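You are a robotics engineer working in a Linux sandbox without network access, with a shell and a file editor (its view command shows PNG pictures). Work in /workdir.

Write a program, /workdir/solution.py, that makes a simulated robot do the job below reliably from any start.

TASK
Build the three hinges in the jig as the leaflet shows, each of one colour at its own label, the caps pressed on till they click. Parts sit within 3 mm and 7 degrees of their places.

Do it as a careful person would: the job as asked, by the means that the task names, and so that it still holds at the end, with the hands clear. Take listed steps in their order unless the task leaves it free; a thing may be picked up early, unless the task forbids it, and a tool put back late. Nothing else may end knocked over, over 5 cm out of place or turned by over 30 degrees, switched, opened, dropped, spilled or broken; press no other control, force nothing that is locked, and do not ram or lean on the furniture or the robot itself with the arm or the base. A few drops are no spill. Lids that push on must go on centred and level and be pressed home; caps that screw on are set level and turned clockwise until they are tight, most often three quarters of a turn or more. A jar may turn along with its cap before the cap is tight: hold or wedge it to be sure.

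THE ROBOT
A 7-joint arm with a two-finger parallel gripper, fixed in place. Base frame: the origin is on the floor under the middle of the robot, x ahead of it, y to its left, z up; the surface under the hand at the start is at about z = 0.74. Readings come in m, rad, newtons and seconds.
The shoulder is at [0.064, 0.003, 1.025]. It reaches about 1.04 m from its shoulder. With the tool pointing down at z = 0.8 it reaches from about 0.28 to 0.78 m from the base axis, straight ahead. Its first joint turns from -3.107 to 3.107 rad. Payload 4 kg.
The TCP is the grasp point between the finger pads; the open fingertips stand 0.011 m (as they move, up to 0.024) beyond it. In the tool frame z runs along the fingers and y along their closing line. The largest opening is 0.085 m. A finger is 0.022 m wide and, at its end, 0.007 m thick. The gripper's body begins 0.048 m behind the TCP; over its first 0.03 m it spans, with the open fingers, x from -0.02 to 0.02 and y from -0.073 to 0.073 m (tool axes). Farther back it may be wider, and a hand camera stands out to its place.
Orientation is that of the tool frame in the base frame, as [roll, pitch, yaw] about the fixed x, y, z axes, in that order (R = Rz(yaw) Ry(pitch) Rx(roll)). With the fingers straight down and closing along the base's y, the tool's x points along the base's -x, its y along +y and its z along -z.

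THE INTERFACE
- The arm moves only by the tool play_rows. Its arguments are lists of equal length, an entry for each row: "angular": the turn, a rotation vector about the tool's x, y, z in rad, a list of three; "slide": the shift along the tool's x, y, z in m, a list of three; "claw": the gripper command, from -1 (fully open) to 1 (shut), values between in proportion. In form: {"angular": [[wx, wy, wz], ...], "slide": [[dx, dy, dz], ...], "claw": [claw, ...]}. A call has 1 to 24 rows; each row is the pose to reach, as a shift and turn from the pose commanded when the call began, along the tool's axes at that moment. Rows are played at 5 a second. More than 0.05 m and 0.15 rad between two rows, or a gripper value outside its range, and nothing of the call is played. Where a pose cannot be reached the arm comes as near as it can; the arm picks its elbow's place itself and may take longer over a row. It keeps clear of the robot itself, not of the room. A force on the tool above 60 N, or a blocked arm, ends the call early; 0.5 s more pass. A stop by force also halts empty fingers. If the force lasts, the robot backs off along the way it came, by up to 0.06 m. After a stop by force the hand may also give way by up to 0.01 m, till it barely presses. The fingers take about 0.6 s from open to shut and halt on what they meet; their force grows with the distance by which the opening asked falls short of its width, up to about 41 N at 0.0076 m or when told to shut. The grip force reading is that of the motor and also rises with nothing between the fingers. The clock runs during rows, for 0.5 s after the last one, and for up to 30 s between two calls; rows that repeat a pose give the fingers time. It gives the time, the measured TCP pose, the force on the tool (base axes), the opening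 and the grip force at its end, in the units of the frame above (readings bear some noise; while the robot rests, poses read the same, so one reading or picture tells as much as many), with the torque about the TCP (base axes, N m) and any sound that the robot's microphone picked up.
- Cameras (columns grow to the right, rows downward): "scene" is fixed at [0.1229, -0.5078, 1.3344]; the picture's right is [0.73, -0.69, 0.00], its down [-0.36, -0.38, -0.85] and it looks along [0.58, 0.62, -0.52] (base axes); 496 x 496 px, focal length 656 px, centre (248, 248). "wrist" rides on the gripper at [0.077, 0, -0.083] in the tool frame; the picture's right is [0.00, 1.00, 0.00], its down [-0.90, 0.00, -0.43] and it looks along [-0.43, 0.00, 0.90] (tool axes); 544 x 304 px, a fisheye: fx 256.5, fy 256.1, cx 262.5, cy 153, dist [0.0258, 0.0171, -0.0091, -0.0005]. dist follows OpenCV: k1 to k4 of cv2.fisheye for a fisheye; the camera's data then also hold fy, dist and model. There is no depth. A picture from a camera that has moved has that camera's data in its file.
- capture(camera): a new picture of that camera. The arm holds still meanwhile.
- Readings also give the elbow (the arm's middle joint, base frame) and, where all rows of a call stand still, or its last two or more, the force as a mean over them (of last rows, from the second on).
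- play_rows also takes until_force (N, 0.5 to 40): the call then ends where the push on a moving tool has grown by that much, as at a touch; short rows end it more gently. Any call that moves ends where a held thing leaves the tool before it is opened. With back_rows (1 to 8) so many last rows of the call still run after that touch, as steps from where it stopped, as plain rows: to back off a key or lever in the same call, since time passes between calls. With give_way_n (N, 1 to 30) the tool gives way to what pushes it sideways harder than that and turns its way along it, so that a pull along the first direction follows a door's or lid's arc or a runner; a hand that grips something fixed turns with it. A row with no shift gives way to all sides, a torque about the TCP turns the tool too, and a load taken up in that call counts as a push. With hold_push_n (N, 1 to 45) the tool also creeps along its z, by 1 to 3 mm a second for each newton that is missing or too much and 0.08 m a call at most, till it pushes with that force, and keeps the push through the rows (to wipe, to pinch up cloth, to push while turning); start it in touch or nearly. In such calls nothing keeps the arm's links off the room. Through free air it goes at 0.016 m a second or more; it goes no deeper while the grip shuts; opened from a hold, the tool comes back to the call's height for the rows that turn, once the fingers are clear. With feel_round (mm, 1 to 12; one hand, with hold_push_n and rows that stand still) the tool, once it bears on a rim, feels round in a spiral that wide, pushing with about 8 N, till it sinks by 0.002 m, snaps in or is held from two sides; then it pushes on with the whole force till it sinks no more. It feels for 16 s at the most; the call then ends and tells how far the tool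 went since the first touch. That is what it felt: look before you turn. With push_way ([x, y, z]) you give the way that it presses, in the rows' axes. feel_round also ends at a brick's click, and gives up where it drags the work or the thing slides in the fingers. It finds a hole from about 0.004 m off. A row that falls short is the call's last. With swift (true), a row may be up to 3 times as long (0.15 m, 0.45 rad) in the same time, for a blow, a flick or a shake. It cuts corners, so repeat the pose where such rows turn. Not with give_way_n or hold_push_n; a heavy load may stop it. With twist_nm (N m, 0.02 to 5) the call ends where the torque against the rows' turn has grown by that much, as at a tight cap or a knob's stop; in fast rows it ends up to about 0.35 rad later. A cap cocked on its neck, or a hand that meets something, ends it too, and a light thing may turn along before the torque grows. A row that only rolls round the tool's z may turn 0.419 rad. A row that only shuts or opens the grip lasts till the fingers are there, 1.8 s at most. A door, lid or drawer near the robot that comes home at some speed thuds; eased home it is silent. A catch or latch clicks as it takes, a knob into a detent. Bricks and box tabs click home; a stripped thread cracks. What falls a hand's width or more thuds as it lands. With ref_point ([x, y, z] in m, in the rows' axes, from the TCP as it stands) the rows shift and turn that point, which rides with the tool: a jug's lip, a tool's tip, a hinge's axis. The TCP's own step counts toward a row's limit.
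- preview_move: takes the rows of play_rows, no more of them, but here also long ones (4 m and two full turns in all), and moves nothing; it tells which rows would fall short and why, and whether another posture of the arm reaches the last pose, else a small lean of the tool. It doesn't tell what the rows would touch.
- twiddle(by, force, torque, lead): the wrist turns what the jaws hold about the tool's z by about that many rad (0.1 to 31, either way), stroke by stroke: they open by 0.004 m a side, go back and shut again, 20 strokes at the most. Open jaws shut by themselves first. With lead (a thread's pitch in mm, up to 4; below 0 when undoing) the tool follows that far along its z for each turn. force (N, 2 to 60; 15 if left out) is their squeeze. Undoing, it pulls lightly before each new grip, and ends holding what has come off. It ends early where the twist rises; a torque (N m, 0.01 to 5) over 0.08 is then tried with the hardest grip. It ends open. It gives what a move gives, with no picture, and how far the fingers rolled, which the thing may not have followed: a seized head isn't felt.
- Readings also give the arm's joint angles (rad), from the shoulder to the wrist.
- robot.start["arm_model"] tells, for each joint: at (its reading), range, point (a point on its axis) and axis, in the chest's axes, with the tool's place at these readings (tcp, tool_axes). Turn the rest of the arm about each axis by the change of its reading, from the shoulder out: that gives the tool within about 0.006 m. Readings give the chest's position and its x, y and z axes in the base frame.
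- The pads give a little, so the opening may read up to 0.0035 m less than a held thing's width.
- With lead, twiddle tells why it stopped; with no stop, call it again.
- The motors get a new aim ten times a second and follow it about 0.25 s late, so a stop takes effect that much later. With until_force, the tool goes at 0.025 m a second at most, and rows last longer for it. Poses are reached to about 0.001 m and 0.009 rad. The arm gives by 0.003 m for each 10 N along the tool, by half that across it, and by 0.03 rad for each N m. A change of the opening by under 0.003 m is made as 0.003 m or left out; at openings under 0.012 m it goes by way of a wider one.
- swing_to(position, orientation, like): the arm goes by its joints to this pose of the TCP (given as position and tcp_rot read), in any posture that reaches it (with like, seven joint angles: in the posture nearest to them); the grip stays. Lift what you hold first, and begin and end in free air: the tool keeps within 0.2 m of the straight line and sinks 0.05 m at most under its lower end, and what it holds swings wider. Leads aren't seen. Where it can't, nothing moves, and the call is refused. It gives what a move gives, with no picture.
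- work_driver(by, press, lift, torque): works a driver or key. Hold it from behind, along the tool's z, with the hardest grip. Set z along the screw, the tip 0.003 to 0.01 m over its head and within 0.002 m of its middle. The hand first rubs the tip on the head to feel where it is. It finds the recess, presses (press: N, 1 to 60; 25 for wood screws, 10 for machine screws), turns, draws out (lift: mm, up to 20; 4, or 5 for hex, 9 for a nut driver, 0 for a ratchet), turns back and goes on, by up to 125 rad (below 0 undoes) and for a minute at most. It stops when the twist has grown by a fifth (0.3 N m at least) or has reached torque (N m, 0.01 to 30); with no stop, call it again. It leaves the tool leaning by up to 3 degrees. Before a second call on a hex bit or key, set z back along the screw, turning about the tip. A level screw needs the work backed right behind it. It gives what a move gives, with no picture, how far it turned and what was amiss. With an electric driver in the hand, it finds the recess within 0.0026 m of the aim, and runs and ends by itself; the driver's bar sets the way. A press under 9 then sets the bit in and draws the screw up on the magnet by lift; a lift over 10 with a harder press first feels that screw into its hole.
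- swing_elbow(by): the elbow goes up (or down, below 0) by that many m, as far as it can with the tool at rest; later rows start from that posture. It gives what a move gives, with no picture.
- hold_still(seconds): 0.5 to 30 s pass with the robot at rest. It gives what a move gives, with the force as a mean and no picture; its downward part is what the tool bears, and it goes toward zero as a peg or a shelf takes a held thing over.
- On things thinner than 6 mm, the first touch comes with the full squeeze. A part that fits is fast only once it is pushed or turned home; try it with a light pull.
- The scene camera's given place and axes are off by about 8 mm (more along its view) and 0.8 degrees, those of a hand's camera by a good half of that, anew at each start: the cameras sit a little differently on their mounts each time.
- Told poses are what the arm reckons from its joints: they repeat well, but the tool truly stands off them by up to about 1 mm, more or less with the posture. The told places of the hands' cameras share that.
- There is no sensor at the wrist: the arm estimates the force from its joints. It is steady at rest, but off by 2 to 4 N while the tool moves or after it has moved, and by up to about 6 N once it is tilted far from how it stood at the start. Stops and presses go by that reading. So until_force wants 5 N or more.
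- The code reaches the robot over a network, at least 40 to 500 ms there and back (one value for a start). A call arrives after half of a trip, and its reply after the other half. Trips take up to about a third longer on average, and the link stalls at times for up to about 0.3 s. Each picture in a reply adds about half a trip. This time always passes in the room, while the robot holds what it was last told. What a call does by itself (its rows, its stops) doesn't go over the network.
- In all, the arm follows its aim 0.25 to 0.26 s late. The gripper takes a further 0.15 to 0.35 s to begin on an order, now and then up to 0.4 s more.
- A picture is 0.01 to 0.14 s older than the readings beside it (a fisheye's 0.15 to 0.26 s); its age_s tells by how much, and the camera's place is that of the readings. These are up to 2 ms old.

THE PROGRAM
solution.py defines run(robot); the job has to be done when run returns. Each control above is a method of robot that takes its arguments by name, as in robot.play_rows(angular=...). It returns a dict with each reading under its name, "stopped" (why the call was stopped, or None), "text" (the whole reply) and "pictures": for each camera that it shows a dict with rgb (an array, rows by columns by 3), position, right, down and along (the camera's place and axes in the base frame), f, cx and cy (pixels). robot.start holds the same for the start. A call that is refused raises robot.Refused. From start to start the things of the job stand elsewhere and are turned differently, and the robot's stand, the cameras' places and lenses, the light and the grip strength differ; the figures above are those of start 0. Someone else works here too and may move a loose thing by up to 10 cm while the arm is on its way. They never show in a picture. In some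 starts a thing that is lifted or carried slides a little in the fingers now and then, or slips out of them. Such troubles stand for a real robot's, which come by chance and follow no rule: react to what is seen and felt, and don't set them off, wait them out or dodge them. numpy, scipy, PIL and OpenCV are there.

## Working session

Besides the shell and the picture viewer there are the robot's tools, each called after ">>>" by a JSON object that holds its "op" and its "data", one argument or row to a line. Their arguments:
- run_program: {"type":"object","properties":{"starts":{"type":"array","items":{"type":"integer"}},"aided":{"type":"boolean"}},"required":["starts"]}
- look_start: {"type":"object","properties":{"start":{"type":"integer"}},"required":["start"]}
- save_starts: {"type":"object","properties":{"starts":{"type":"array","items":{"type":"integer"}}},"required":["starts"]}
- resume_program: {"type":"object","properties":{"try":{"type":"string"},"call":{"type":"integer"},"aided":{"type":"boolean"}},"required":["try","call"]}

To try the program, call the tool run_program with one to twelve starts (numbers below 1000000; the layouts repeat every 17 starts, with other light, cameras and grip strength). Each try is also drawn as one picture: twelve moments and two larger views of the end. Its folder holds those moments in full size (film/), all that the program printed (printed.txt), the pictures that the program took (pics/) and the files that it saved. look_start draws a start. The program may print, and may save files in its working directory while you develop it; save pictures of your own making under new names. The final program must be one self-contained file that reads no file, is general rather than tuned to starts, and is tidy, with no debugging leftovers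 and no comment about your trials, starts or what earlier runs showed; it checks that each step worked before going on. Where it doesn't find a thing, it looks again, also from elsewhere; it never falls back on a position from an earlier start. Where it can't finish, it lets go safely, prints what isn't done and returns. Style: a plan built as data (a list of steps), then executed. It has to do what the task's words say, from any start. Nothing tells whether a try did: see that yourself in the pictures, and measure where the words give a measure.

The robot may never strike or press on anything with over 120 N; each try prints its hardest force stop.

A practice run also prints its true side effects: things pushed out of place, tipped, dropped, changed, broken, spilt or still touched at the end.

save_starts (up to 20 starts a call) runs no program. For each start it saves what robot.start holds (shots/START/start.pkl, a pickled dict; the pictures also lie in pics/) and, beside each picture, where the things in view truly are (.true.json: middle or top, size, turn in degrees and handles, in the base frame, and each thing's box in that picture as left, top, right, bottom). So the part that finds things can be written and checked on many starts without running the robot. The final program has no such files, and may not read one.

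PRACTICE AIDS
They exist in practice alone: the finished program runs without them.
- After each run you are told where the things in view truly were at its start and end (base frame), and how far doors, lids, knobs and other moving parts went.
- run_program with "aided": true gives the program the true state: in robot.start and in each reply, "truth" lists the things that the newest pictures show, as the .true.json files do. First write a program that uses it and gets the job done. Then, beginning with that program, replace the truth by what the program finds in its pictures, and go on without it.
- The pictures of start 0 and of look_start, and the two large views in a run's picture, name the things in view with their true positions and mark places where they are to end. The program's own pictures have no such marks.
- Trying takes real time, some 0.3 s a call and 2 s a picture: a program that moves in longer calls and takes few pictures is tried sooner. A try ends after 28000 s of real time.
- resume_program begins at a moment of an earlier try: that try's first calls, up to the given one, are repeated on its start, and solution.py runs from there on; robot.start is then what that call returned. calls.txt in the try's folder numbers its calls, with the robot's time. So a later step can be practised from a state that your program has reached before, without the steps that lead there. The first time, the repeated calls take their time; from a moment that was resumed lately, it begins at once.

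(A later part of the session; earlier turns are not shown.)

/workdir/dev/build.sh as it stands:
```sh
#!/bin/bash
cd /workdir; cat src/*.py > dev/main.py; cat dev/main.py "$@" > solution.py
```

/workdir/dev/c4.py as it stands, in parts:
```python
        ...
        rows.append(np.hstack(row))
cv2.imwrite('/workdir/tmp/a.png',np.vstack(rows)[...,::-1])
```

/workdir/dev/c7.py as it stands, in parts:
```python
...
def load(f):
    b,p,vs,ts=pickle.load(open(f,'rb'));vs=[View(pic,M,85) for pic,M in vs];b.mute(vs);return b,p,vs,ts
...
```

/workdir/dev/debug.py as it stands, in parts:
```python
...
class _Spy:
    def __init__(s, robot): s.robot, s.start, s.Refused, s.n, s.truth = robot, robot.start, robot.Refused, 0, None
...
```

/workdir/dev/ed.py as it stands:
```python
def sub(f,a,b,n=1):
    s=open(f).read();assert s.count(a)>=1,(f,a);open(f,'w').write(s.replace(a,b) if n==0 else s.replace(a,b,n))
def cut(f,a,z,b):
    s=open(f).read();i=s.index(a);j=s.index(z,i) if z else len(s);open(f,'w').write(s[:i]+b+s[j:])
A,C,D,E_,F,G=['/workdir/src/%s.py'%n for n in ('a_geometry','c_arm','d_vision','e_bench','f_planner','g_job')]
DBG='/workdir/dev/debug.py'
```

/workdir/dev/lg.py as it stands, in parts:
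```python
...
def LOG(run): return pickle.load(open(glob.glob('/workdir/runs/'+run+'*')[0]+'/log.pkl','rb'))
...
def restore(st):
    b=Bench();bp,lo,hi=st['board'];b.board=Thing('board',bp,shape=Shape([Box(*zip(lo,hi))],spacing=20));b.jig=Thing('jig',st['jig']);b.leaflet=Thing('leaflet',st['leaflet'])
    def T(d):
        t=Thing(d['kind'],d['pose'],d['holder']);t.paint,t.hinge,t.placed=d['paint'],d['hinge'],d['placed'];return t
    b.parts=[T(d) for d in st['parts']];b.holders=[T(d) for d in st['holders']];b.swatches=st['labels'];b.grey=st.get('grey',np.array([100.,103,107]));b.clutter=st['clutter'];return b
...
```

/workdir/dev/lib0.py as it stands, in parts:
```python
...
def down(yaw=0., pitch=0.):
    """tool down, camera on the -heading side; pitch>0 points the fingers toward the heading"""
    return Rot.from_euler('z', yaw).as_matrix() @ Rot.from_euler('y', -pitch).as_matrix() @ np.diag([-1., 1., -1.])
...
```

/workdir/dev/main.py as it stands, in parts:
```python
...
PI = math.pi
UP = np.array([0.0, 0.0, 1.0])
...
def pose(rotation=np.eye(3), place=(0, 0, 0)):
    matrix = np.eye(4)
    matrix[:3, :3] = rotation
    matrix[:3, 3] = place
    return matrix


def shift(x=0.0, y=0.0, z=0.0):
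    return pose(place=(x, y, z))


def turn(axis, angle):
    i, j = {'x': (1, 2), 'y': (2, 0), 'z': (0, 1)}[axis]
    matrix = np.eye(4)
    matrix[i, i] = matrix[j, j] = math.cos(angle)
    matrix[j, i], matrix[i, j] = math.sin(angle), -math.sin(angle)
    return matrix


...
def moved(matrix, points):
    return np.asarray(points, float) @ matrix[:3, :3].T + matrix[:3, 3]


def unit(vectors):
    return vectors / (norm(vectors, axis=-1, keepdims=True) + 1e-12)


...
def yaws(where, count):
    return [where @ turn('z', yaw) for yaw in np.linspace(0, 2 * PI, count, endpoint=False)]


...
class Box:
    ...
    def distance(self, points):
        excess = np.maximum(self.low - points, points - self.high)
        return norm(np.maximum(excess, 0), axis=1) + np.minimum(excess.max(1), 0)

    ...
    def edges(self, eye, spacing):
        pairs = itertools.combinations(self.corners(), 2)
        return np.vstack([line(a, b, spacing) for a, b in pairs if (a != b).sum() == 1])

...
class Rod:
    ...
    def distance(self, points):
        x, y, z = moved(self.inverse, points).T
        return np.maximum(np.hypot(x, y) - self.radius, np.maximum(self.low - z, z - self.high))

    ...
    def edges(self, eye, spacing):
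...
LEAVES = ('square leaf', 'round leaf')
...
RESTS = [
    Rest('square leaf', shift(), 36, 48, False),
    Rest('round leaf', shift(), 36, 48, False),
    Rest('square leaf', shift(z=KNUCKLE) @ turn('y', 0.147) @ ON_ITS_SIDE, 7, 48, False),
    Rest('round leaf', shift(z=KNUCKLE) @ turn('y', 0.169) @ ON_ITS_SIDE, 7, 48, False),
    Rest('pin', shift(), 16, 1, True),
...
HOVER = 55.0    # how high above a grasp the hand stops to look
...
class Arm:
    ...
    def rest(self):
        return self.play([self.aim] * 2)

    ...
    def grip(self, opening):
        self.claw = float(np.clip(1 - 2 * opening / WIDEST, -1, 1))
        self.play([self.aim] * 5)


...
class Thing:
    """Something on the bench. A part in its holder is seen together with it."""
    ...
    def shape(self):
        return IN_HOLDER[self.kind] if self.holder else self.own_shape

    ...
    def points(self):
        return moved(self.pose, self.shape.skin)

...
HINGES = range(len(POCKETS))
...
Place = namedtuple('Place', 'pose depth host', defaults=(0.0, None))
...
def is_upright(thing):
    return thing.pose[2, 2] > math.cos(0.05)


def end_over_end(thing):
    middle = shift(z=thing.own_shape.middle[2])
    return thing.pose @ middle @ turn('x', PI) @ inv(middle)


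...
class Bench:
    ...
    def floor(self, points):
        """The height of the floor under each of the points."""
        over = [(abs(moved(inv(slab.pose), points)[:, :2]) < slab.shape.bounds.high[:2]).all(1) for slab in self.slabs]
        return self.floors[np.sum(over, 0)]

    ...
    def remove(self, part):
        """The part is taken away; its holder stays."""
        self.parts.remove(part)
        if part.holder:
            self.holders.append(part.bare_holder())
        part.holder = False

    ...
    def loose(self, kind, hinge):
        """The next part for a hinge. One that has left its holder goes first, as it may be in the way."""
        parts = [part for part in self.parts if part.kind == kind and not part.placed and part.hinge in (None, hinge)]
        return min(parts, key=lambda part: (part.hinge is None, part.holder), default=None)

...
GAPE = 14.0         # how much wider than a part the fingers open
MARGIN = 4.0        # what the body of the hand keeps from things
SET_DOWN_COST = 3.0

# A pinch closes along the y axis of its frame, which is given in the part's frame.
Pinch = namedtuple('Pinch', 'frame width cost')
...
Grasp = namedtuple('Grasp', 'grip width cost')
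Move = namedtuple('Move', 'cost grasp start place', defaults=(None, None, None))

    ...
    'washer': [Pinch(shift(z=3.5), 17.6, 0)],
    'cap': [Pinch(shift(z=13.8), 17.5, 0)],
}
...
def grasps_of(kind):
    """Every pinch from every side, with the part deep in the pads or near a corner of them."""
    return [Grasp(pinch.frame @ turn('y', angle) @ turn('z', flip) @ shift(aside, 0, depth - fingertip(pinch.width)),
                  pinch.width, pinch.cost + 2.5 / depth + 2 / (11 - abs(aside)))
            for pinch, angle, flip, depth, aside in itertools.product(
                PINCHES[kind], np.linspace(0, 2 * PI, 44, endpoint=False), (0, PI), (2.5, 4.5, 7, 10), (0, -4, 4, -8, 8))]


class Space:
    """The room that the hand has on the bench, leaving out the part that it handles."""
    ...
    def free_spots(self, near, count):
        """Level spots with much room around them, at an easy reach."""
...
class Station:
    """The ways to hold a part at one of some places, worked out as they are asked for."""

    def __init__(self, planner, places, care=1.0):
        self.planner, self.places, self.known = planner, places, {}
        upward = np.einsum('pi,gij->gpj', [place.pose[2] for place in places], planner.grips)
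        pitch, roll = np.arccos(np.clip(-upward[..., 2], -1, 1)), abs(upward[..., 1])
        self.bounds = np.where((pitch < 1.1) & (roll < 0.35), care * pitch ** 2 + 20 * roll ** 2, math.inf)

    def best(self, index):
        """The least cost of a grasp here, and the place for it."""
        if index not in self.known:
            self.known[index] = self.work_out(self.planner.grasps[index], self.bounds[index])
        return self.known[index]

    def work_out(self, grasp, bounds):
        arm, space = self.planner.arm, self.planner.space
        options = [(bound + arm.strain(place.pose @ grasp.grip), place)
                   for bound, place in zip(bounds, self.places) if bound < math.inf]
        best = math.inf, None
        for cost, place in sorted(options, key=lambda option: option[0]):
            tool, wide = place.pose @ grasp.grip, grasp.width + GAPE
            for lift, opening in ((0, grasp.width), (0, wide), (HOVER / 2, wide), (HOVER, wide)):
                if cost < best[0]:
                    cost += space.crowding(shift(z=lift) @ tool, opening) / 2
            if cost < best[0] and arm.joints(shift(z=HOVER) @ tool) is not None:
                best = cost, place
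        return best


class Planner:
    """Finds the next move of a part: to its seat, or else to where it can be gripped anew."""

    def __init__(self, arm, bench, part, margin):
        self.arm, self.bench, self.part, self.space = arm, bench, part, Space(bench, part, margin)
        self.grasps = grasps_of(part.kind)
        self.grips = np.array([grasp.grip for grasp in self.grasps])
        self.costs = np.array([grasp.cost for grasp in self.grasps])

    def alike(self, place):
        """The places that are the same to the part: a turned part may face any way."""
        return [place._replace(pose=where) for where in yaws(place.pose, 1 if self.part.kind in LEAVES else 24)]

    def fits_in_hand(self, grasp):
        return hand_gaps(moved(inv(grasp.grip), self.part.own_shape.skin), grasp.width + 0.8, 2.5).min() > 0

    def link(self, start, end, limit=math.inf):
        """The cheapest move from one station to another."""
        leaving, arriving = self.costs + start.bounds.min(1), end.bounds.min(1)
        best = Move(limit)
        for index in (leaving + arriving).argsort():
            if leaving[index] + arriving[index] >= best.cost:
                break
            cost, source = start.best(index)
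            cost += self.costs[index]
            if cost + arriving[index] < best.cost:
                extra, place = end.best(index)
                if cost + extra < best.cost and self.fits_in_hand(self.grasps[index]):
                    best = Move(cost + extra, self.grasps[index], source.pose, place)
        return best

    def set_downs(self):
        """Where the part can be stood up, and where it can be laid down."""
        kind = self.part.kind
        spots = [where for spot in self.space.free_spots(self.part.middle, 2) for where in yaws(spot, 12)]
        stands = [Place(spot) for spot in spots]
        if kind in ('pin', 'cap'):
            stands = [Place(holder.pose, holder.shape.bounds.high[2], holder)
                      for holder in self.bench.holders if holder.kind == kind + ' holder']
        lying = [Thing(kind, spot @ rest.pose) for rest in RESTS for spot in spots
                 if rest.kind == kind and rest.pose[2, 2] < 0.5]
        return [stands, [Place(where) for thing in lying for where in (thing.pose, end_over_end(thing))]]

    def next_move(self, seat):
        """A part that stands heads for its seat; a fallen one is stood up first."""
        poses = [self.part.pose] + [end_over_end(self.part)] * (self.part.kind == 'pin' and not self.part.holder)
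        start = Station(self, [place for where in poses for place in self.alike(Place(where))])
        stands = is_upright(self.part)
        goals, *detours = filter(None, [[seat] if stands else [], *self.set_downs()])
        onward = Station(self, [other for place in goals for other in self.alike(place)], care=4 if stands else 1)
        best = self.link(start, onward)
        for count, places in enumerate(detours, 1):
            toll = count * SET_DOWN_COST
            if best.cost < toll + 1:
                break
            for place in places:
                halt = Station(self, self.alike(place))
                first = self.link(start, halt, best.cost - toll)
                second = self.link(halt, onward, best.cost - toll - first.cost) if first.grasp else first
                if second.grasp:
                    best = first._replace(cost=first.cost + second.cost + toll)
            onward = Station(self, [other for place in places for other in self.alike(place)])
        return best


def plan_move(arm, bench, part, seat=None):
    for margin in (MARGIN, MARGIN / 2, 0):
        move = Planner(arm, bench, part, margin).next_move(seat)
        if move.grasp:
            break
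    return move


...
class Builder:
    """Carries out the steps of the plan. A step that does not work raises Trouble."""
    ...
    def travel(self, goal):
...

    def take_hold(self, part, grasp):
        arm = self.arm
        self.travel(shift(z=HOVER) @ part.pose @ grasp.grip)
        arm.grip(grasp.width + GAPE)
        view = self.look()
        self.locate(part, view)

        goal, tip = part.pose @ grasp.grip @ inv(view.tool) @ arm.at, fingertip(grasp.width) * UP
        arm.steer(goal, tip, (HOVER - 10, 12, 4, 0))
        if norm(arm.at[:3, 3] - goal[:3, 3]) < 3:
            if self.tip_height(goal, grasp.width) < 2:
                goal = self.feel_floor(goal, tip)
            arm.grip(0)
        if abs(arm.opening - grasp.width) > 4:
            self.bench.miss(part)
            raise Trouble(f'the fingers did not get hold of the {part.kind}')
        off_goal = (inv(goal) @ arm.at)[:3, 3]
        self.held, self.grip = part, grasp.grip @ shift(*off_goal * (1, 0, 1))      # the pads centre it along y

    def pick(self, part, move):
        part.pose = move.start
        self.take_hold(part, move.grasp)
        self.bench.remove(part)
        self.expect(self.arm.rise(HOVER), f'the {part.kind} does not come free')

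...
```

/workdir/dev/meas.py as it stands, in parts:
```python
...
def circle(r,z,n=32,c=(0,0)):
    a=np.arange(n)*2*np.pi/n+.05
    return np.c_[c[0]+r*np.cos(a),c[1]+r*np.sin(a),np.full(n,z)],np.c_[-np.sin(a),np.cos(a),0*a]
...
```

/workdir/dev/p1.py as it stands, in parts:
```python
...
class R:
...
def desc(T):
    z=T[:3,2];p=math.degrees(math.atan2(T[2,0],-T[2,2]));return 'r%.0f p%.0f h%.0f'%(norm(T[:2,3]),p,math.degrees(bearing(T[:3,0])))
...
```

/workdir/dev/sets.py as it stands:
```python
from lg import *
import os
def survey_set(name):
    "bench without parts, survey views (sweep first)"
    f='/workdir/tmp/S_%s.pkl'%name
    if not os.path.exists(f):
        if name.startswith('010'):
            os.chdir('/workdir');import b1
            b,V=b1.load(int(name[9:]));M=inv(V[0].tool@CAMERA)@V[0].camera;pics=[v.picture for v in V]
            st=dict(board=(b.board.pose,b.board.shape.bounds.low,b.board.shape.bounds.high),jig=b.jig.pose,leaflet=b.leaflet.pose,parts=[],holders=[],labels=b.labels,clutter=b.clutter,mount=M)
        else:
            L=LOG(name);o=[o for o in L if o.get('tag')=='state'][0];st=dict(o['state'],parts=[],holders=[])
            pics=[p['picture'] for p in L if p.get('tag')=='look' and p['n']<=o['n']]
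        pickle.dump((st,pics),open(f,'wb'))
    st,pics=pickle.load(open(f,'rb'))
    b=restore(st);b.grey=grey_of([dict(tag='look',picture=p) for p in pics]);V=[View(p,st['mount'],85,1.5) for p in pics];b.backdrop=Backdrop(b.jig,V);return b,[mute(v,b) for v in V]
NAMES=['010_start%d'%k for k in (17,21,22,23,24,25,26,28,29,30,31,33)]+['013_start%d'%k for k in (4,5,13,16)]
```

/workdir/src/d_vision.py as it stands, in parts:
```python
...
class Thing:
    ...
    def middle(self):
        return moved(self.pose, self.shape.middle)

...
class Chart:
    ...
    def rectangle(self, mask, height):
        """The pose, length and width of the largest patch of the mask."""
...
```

```bash
cd /workdir && cat dev/p1.py; cat dev/k1.py | head -30; dev/py - <<'E'
from p1 import *
import main
for run,n in (('021_start174',447),('021_start178',895)):
    L=LOG(run);c=[o for o in L if o.get('tag')=='carry' and o['n']==n][0]
    b=restore(c['state']);p=b.parts[c['part']]
    B=Builder(R(int(run[9:])));B.bench=b
    for gape in (14,9,6,4):
        main.GAPE=gape
        for margin in (4,2,0):
            t0=time.time();pl=Planner(B.arm,b,p,margin)
            poses=[p.pose]+[end_over_end(p)]*(p.kind=='pin')
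            st=Station(pl,[place for w in poses for place in pl.alike(Place(w))])
            idx=[i for i in np.flatnonzero(np.isfinite(st.bounds.min(1)))]
            idx=np.random.default_rng(0).permutation(idx)[:600]
            ok=[i for i in idx if st.best(i)[1] is not None and pl.fits_in_hand(pl.grasps[i])]
            print(run,gape,margin,len(idx),len(ok),sorted({pl.grasps[i].width for i in ok}),'%.0fs'%(time.time()-t0),flush=True)
E
```

```text
from sets import *
class R:
    def __init__(s,k): s.start=pickle.load(open('/workdir/shots/%d/start.pkl'%(k%17),'rb'));s.Refused=KeyError
def desc(T):
    z=T[:3,2];p=math.degrees(math.atan2(T[2,0],-T[2,2]));return 'r%.0f p%.0f h%.0f'%(norm(T[:2,3]),p,math.degrees(bearing(T[:3,0])))
def step(B,p,seat):
    t0=time.time();b=B.bench
    for margin in (4,2,0):
        m=Planner(B.arm,b,p,margin).next_move(seat)
        if m.grasp: break
    else: print('  FAIL',p.kind,p.middle);return None
    fin=bool(seat) and m.place.host is seat.host
    if m.cost>2.5 or not fin or margin<4: print('  ',p.kind,'m%d c%.1f g%.1f w%.0f'%(margin,m.cost,m.grasp.cost,m.grasp.width),desc(m.start@m.grasp.grip),'->',desc(m.place.pose@m.grasp.grip),'seat' if fin else 'stand' if m.place.pose[2,2]>.9 else 'bed','%.1fs'%(time.time()-t0),flush=True)
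    b.remove(p);b.add(p,shift(z=-SEATS[p.kind].drop*fin)@m.place.pose,m.place.host);return fin
if __name__=='__main__':
  for name in sys.argv[1:]:
    B=Builder(R(int(name[9:])));b=B.bench=pickle.load(open('/workdir/tmp/B_%s.pkl'%name,'rb'));print('==',name,int(name[9:])%17)
    for p in [p for p in b.parts if not is_upright(p)]:
        for _ in range(2):
            if not is_upright(p) and step(B,p,None) is None: break
    for kind in SEATS:
        for h in HINGES:
            p=min([p for p in b.parts if p.kind==kind and not p.placed and p.hinge in (h,None)],key=lambda p:p.hinge is None);p.hinge=h;seat=B.bench.seat(kind,h)
            for n in range(4):
                r=step(B,p,seat)
                if r is None: p.pose=seat.pose;p.holder=False
                if r is not False: p.placed=True;break
from lg import *
rows=[]
for run in sorted(glob.glob('/workdir/runs/01[4-9]*')):
    name=run.split('/')[-1];L=LOG(name);S=[o for o in L if o.get('tag')=='state']
    if not S: continue
    o=S[0];b=restore(o['state']);M=o['state']['mount']
    V=[View(p['picture'],M,85) for p in L if p.get('tag')=='look' and p['n']<=o['n']];b.backdrop=Backdrop(b.jig,V);b.mute(V)
    T={t['name']+str(t['centre']):t for p in L if 'reply' in p and p['n']<=o['n'] for t in (p['reply'].get('truth') or []) if 'leaf ' in t['name']+' ' and 'centre' in t}.values()
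    for p in b.parts:
        if p.kind in LEAVES and is_upright(p) and T:
            t=min(T,key=lambda t:norm(np.array(t['centre'])*1e3-p.middle));k=t['name'].split()[0]+' leaf';other=LEAVES[1-LEAVES.index(k)];r=[]
            for c in (4,8,20):
                vs=best_views(p.middle,V,c);a,z=(evidence(Thing(q,p.pose),vs,b.besides(p)) for q in (k,other));r+=[a.share-z.share,a.weight-z.weight]
            rows.append((name,k,k==p.kind,r))
pickle.dump(rows,open('/workdir/tmp/k1.pkl','wb'))
for k in LEAVES:
    R=np.array([r[3] for r in rows if r[1]==k]);print(k,len(R),'wrong',[(r[0]) for r in rows if r[1]==k and not r[2]]);print(np.percentile(R,[0,2,10,50],axis=0).round(2))
021_start174 14 4 600 0 [] 1s
021_start174 14 2 600 0 [] 1s
021_start174 14 0 600 0 [] 1s
021_start174 9 4 600 0 [] 1s
021_start174 9 2 600 0 [] 1s
021_start174 9 0 600 0 [] 1s
021_start174 6 4 600 0 [] 1s
021_start174 6 2 600 0 [] 1s
021_start174 6 0 600 0 [] 1s
021_start174 4 4 600 0 [] 1s
021_start174 4 2 600 0 [] 1s
021_start174 4 0 600 1 [7.8] 1s
021_start178 14 4 600 2 [48.5] 1s
021_start178 14 2 600 2 [48.5] 0s
021_start178 14 0 600 2 [48.5] 0s
021_start178 9 4 600 2 [48.5] 0s
021_start178 9 2 600 2 [48.5] 0s
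021_start178 9 0 600 2 [48.5] 0s
021_start178 6 4 600 2 [48.5] 0s
021_start178 6 2 600 2 [48.5] 0s
021_start178 6 0 600 2 [48.5] 0s
021_start178 4 4 600 2 [48.5] 0s
021_start178 4 2 600 2 [48.5] 0s
021_start178 4 0 600 2 [48.5] 0s
```

```bash
cd /workdir && cat > dev/mc.py <<'E'
"random resting poses of a dropped part: does the planner find a move?"
from p1 import *
import main
def bench_for(run,kind,hinge):
    L=LOG(run);o=[o for o in L if o.get('tag')=='state' and tuple(o['step'])==(kind,hinge)][0];return restore(o['state'])
def dropped(b,part,rng):
    rests=[r.pose for r in RESTS if r.kind==part.kind and not r.holder and (r.pose[2,2]<.5 or part.kind=='washer' or rng.random()<.15)]
    src=part.middle;seat=b.seat(part.kind,part.hinge or 0) or b.seat(part.kind,1) or b.seat(part.kind,2);dst=seat.pose[:3,3]
    b.remove(part);obs=b.scenery
    def ok(t): 
        P=t.points();return all(o.distance(P).min()>-0.05 and t.distance(o.points()).min()>-0.05 for o in obs if norm(o.middle-t.middle)<o.shape.radius+t.shape.radius)
    while True:
        xy=src+(dst-src)*rng.choice([0,rng.uniform(0,.9)])+rng.normal(0,22,3);fl=b.floor(xy[None])[0]
        r=rests[rng.integers(len(rests))];m=moved(r,part.own_shape.middle)*(1,1,0)
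        t=Thing(part.kind,shift(*xy[:2],fl)@turn('z',rng.uniform(0,7))@shift(*-m)@r)
        if rng.random()<.5 and part.kind in LEAVES and r[2,2]<.5: t.pose=end_over_end(t)
        if not ok(t) or (b.floor(t.points())!=fl).mean()>.3: continue
        way=np.cross(t.pose[:3,2],UP)*rng.choice([-1,1]) if part.kind=='pin' else unit(rng.normal(0,1,3)*(1,1,0))
        for _ in range(int(rng.uniform(0,60 if part.kind in('pin','cap') else 15))):
            u=Thing(t.kind,shift(*way)@t.pose)
            if not ok(u) or (b.floor(u.points())!=fl).mean()>.3: break
            t=u
        part.pose=t.pose;b.parts.append(part);return part
RUNS=['020_start100','020_start101','020_start106','020_start149','021_start182','021_start171','019_start108','019_start115']
def cases_mc(kind,count,seed=0):
    rng=np.random.default_rng(seed)
    for run in RUNS:
        S={h:pickle.dumps(bench_for(run,kind,h)) for h in HINGES}
        for k in range(count):
            h=k%3;b=pickle.loads(S[h]);p=b.loose(kind,h)
            if p is None: continue
            p.hinge=h;p=dropped(b,p,rng);B=Builder(R(int(run[9:])));B.bench=b
            yield run,B,p,b.seat(kind,h)
if __name__=='__main__':
  for kind in sys.argv[2:]:
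    bad=[];n=0;ms=[]
    for run,B,p,seat in cases_mc(kind,int(sys.argv[1])):
        n+=1;m=plan_move(B.arm,B.bench,p,seat)
        if not m.grasp: bad.append((run,B.bench,p,seat))
    pickle.dump(bad,open('/workdir/tmp/bad_%s.pkl'%kind,'wb'));print(kind,n,'no move',len(bad),[r[0][9:] for r in bad],flush=True)
E
(timeout 560 dev/py dev/mc.py 12 pin cap > tmp/o1.txt 2>&1 & timeout 560 dev/py dev/mc.py 12 washer 'round leaf' 'square leaf' > tmp/o2.txt 2>&1; wait); cat tmp/o1.txt tmp/o2.txt
```

```text
washer 96 no move 0 []
round leaf 96 no move 2 ['106', '108']
square leaf 96 no move 4 ['100', '101', '149', '171']
```

```bash
cd /workdir && sed -i 's/        n+=1;m=plan_move(B.arm,B.bench,p,seat)/        n+=1;t0=time.time();m=plan_move(B.arm,B.bench,p,seat);ms.append(time.time()-t0)/; s/\[r\[0\]\[9:\] for r in bad\],flush/[r[0][9:] for r in bad],"time",np.percentile(ms,[50,90,100]),flush/' dev/mc.py && (timeout 570 dev/py dev/mc.py 6 pin > tmp/o1.txt 2>&1 & timeout 570 dev/py dev/mc.py 6 cap > tmp/o2.txt 2>&1; wait); cat tmp/o1.txt tmp/o2.txt
```

```text
cap 48 no move 10 ['100', '106', '106', '106', '149', '171', '108', '115', '115', '115'] time [ 5.44  8.95 11.46]
```

```bash
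cd /workdir && cat > dev/mc2.py <<'E'
from mc import *
def picture(b,p,size=90,sc=2):
    im=np.full((2*size*sc,2*size*sc,3),255,np.uint8)
    for t,col in [(b.board,(200,200,255)),(b.jig,(0,160,0))]+[(h,(120,120,120)) for h in b.holders]+[(q,(0,0,0)) for q in b.parts if q is not p]+[(p,(255,0,0))]:
        P=t.points() if t not in b.slabs else moved(t.pose,t.shape.bounds.edges(None,1)[:,:3])
        for q in ((P-p.middle)[:,:2]+size)*sc: cv2.circle(im,(int(q[0]),int(2*size*sc-q[1])),1,col,-1)
    cv2.rectangle(im,(0,0),im.shape[:2],(0,0,0));return im
def starts(B,p,margin=0,limit=100000):
    pl=Planner(B.arm,B.bench,p,margin);poses=[p.pose]+[end_over_end(p)]*(p.kind=='pin')
    st=Station(pl,[place for w in poses for place in pl.alike(Place(w))])
    idx=np.random.default_rng(0).permutation(np.flatnonzero(np.isfinite(st.bounds.min(1))))[:limit]
    return [i for i in idx if st.best(i)[1] is not None and pl.fits_in_hand(pl.grasps[i])]
if __name__=='__main__':
    ims=[]
    for kind in sys.argv[1:]:
        for run,b,p,seat in pickle.load(open('/workdir/tmp/bad_%s.pkl'%kind,'rb')):
            B=Builder(R(int(run[9:])));B.bench=b;r=[]
            for gape in (14,6): main.GAPE=gape;r.append(len(starts(B,p,0,700)))
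            main.GAPE=14;im=picture(b,p,60,2);cv2.putText(im,'%s %s'%(run[9:],r),(5,15),0,.5,(0,0,255));ims.append(im)
    ims+=[0*ims[0]]*(-len(ims)%5);cv2.imwrite('/workdir/tmp/a.png',np.vstack([np.hstack(ims[i:i+5]) for i in range(0,len(ims),5)])[...,::-1])
E
timeout 300 dev/py dev/mc2.py cap 'round leaf' 'square leaf' & timeout 200 dev/py - <<'E'
from mc import *
t0=time.time()
for run,B,p,seat in cases_mc('pin',2):
    t1=time.time();m=plan_move(B.arm,B.bench,p,seat);print(run,'sample %.0fs plan %.0fs'%(t1-t0,time.time()-t1),m.cost,flush=True);t0=time.time()
E
wait
```

```text
020_start100 sample 0s plan 1s 3.18638725255624
020_start100 sample 0s plan 15s 7.929069730356705
020_start101 sample 0s plan 1s 3.6914220635266304
020_start101 sample 0s plan 22s inf
020_start106 sample 0s plan 29s 9.80786101749595
020_start106 sample 0s plan 20s 7.543381449451686
020_start149 sample 0s plan 1s 3.25014172856801
020_start149 sample 0s plan 1s 3.850607292139922
021_start182 sample 0s plan 22s 9.543235831627765
021_start182 sample 0s plan 13s 7.39048469487382
021_start171 sample 0s plan 28s inf
021_start171 sample 0s plan 1s 3.224259941625672
019_start108 sample 0s plan 0s 3.690021339571995
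019_start108 sample 0s plan 1s 3.4853509099791555
019_start115 sample 0s plan 15s 7.406273787016506
019_start115 sample 0s plan 15s 7.691244597640592
```

View /workdir/tmp/a.png

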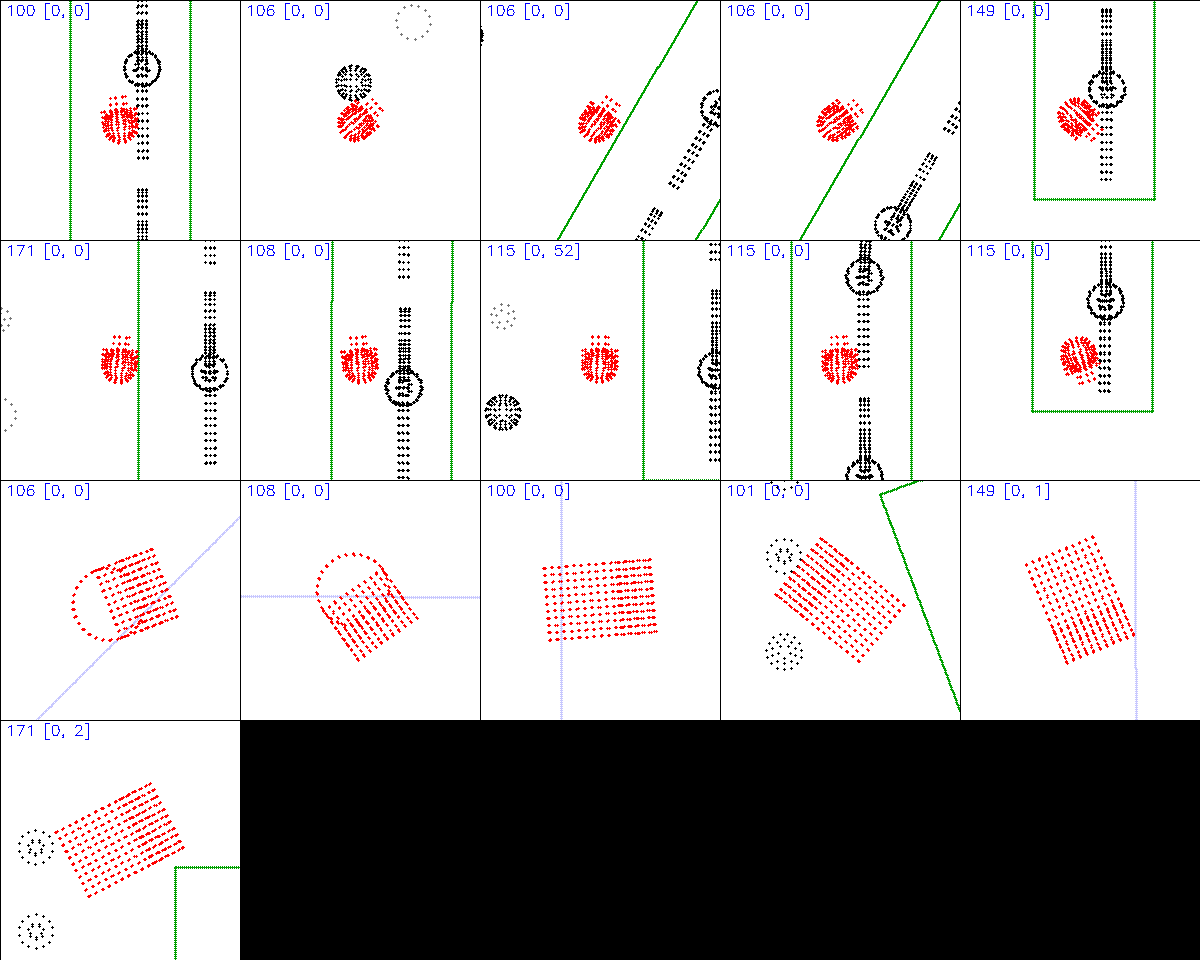

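```bash
cd /workdir && cp -r src tmp/src_021 && dev/py - <<'E'
from ed import *
sub(F,"""SET_DOWN_COST = 3.0
""","""PLAYS = [(MARGIN, GAPE), (2.0, 10.0), (0.0, 6.0)]   # margins and gapes for ever tighter places
SET_DOWN_COST = 3.0
""")
sub(F,"Move = namedtuple('Move', 'cost grasp start place', defaults=(None, None, None))","Move = namedtuple('Move', 'cost grasp start gape place', defaults=[None] * 4)")
sub(F,"    'cap': [Pinch(shift(z=13.8), 17.5, 0)],","    'cap': [Pinch(shift(z=13.8), 17.5, 0), Pinch(shift(z=11.5) @ turn('x', PI / 2), 23, 2)],")
sub(F,"""    def __init__(self, planner, places, care=1.0):
        self.planner, self.places, self.known = planner, places, {}
""","""    def __init__(self, planner, places, care=1.0, gape=GAPE):
        self.planner, self.gape, self.known = planner, gape, {}
        turns = 1 if planner.part.kind in LEAVES else 24    # a turned part may face any way
        self.places = [place._replace(pose=where) for place in places for where in yaws(place.pose, turns)]
""")
sub(F,"[place.pose[2] for place in places], planner.grips)","[place.pose[2] for place in self.places], planner.grips)")
sub(F,"tool, wide = place.pose @ grasp.grip, grasp.width + GAPE","tool, wide = place.pose @ grasp.grip, grasp.width + self.gape")
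cut(F,"    def __init__(self, arm, bench, part, margin):","    def fits_in_hand","""    def __init__(self, arm, bench, part, margin, gape):
        self.arm, self.bench, self.part, self.space = arm, bench, part, Space(bench, part, margin)
        self.grasps = grasps_of(part.kind)
        self.grips = np.array([grasp.grip for grasp in self.grasps])
        self.costs = np.array([grasp.cost for grasp in self.grasps])
        self.spots = [where for spot in self.space.free_spots(part.middle, 2) for where in yaws(spot, 12)]
        poses = [part.pose] + [end_over_end(part)] * (part.kind == 'pin' and not part.holder)
        self.start = Station(self, [Place(where) for where in poses], gape=gape)

""")
sub(F,"best = Move(cost + extra, self.grasps[index], source.pose, place)","best = Move(cost + extra, self.grasps[index], source.pose, start.gape, place)")
cut(F,"    def set_downs(self):",None,'''    def set_downs(self):
        """Where the part can be stood up, and where it can be laid down."""
        kind = self.part.kind
        stands = [Place(spot) for spot in self.spots]
        if kind in ('pin', 'cap'):
            stands = [Place(holder.pose, holder.shape.bounds.high[2], holder)
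                      for holder in self.bench.holders if holder.kind == kind + ' holder']
        lying = [Thing(kind, spot @ rest.pose) for rest in RESTS for spot in self.spots
                 if rest.kind == kind and rest.pose[2, 2] < 0.5]
        return [stands, [Place(where) for thing in lying for where in (thing.pose, end_over_end(thing))]]

    def next_move(self, seat):
        """A part that stands heads for its seat; a fallen one is stood up first."""
        stands = is_upright(self.part)
        goals, *detours = filter(None, [[seat] if stands else [], *self.set_downs()])
        onward = Station(self, goals, care=4 if stands else 1)
        best = self.link(self.start, onward)
        for count, places in enumerate(detours, 1):
            toll = count * SET_DOWN_COST
            if best.cost < toll + 1:
                break
            for place in places:
                halt = Station(self, [place])
                first = self.link(self.start, halt, best.cost - toll)
                second = self.link(halt, onward, best.cost - toll - first.cost) if first.grasp else first
                if second.grasp:
                    best = first._replace(cost=first.cost + second.cost + toll)
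            onward = Station(self, places)
        return best

    def move_aside(self):
        """A move into the open for the part as it lies."""
        foot = np.r_[self.part.middle[:2], self.part.points()[:, 2].min() - 2]
        return self.link(self.start, Station(self, [Place(spot @ shift(*-foot) @ self.part.pose) for spot in self.spots]))


def plan_move(arm, bench, part, seat=None):
    for margin, gape in PLAYS:
        planner = Planner(arm, bench, part, margin, gape)
        move = planner.next_move(seat)
        if move.grasp:
            return move
    return planner.move_aside()
''')
sub(G,"""    def take_hold(self, part, grasp):
        arm = self.arm
        self.travel(shift(z=HOVER) @ part.pose @ grasp.grip)
        arm.grip(grasp.width + GAPE)""","""    def take_hold(self, part, grasp, gape):
        arm = self.arm
        self.travel(shift(z=HOVER) @ part.pose @ grasp.grip)
        arm.grip(grasp.width + gape)""")
sub(G,"self.take_hold(part, move.grasp)","self.take_hold(part, move.grasp, move.gape)")
sub('/workdir/dev/mc2.py',"""    pl=Planner(B.arm,B.bench,p,margin);poses=[p.pose]+[end_over_end(p)]*(p.kind=='pin')
    st=Station(pl,[place for w in poses for place in pl.alike(Place(w))])""","""    pl=Planner(B.arm,B.bench,p,0,6);st=pl.start""")
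sub('/workdir/dev/mc2.py',"for gape in (14,6): main.GAPE=gape;r.append(len(starts(B,p,0,700)))","r.append(len(starts(B,p,0,700)))")
sub('/workdir/dev/mc.py',"if not ok(t) or (b.floor(t.points())!=fl).mean()>.3: continue","if not ok(t) or (b.floor(t.points())!=fl).mean()>.3 or (t.points()[:,2]<b.floor(t.points())-.5).any(): continue")
sub('/workdir/dev/mc.py',"if not ok(u) or (b.floor(u.points())!=fl).mean()>.3: break","if not ok(u) or (b.floor(u.points())!=fl).mean()>.3 or (u.points()[:,2]<b.floor(u.points())-.5).any(): break")
E
bash dev/build.sh dev/debug.py; dev/py - <<'E'
from p1 import *
for run,n in (('021_start174',447),('021_start178',895)):
    L=LOG(run);c=[o for o in L if o.get('tag')=='carry' and o['n']==n][0]
    b=restore(c['state']);p=b.parts[c['part']]
    B=Builder(R(int(run[9:])));B.bench=b;t0=time.time()
    m=plan_move(B.arm,b,p);print(run,m.cost,m.gape,m.grasp and (m.grasp.width,desc(m.start@m.grasp.grip),desc(m.place.pose@m.grasp.grip)),time.time()-t0)
E
nohup dev/py dev/mc.py 9 pin > tmp/o1.txt 2>&1 &
nohup dev/py dev/mc.py 12 cap 'round leaf' 'square leaf' > tmp/o2.txt 2>&1 &
wait; cat tmp/o1.txt tmp/o2.txt
```

```text
021_start174 inf None None 21.31297254562378
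021_start178 6.833214639145778 6.0 (48.5, 'r620 p-8 h50', 'r530 p-8 h20') 2.0918779373168945
Still running in the background as job /tmp/bash_jobs.1000/cd81d07db967 (pid 10399).
```

```bash
cd /workdir && cat tmp/o1.txt tmp/o2.txt; cat /tmp/bash_jobs.1000/cd81d07db967/stderr | tail; wc -l src/*.py
```

```text
pin 72 no move 4 ['100', '106', '182', '171'] time [13.23 21.14 26.63]
cap 96 no move 3 ['106', '149', '171'] time [ 6.19 15.   28.86]
round leaf 96 no move 0 [] time [0.93 1.73 3.16]
square leaf 96 no move 0 [] time [1.03 1.54 2.3 ]
  311 src/a_geometry.py
  167 src/c_arm.py
  440 src/d_vision.py
  413 src/e_bench.py
  223 src/f_planner.py
  414 src/g_job.py
 1968 total
```

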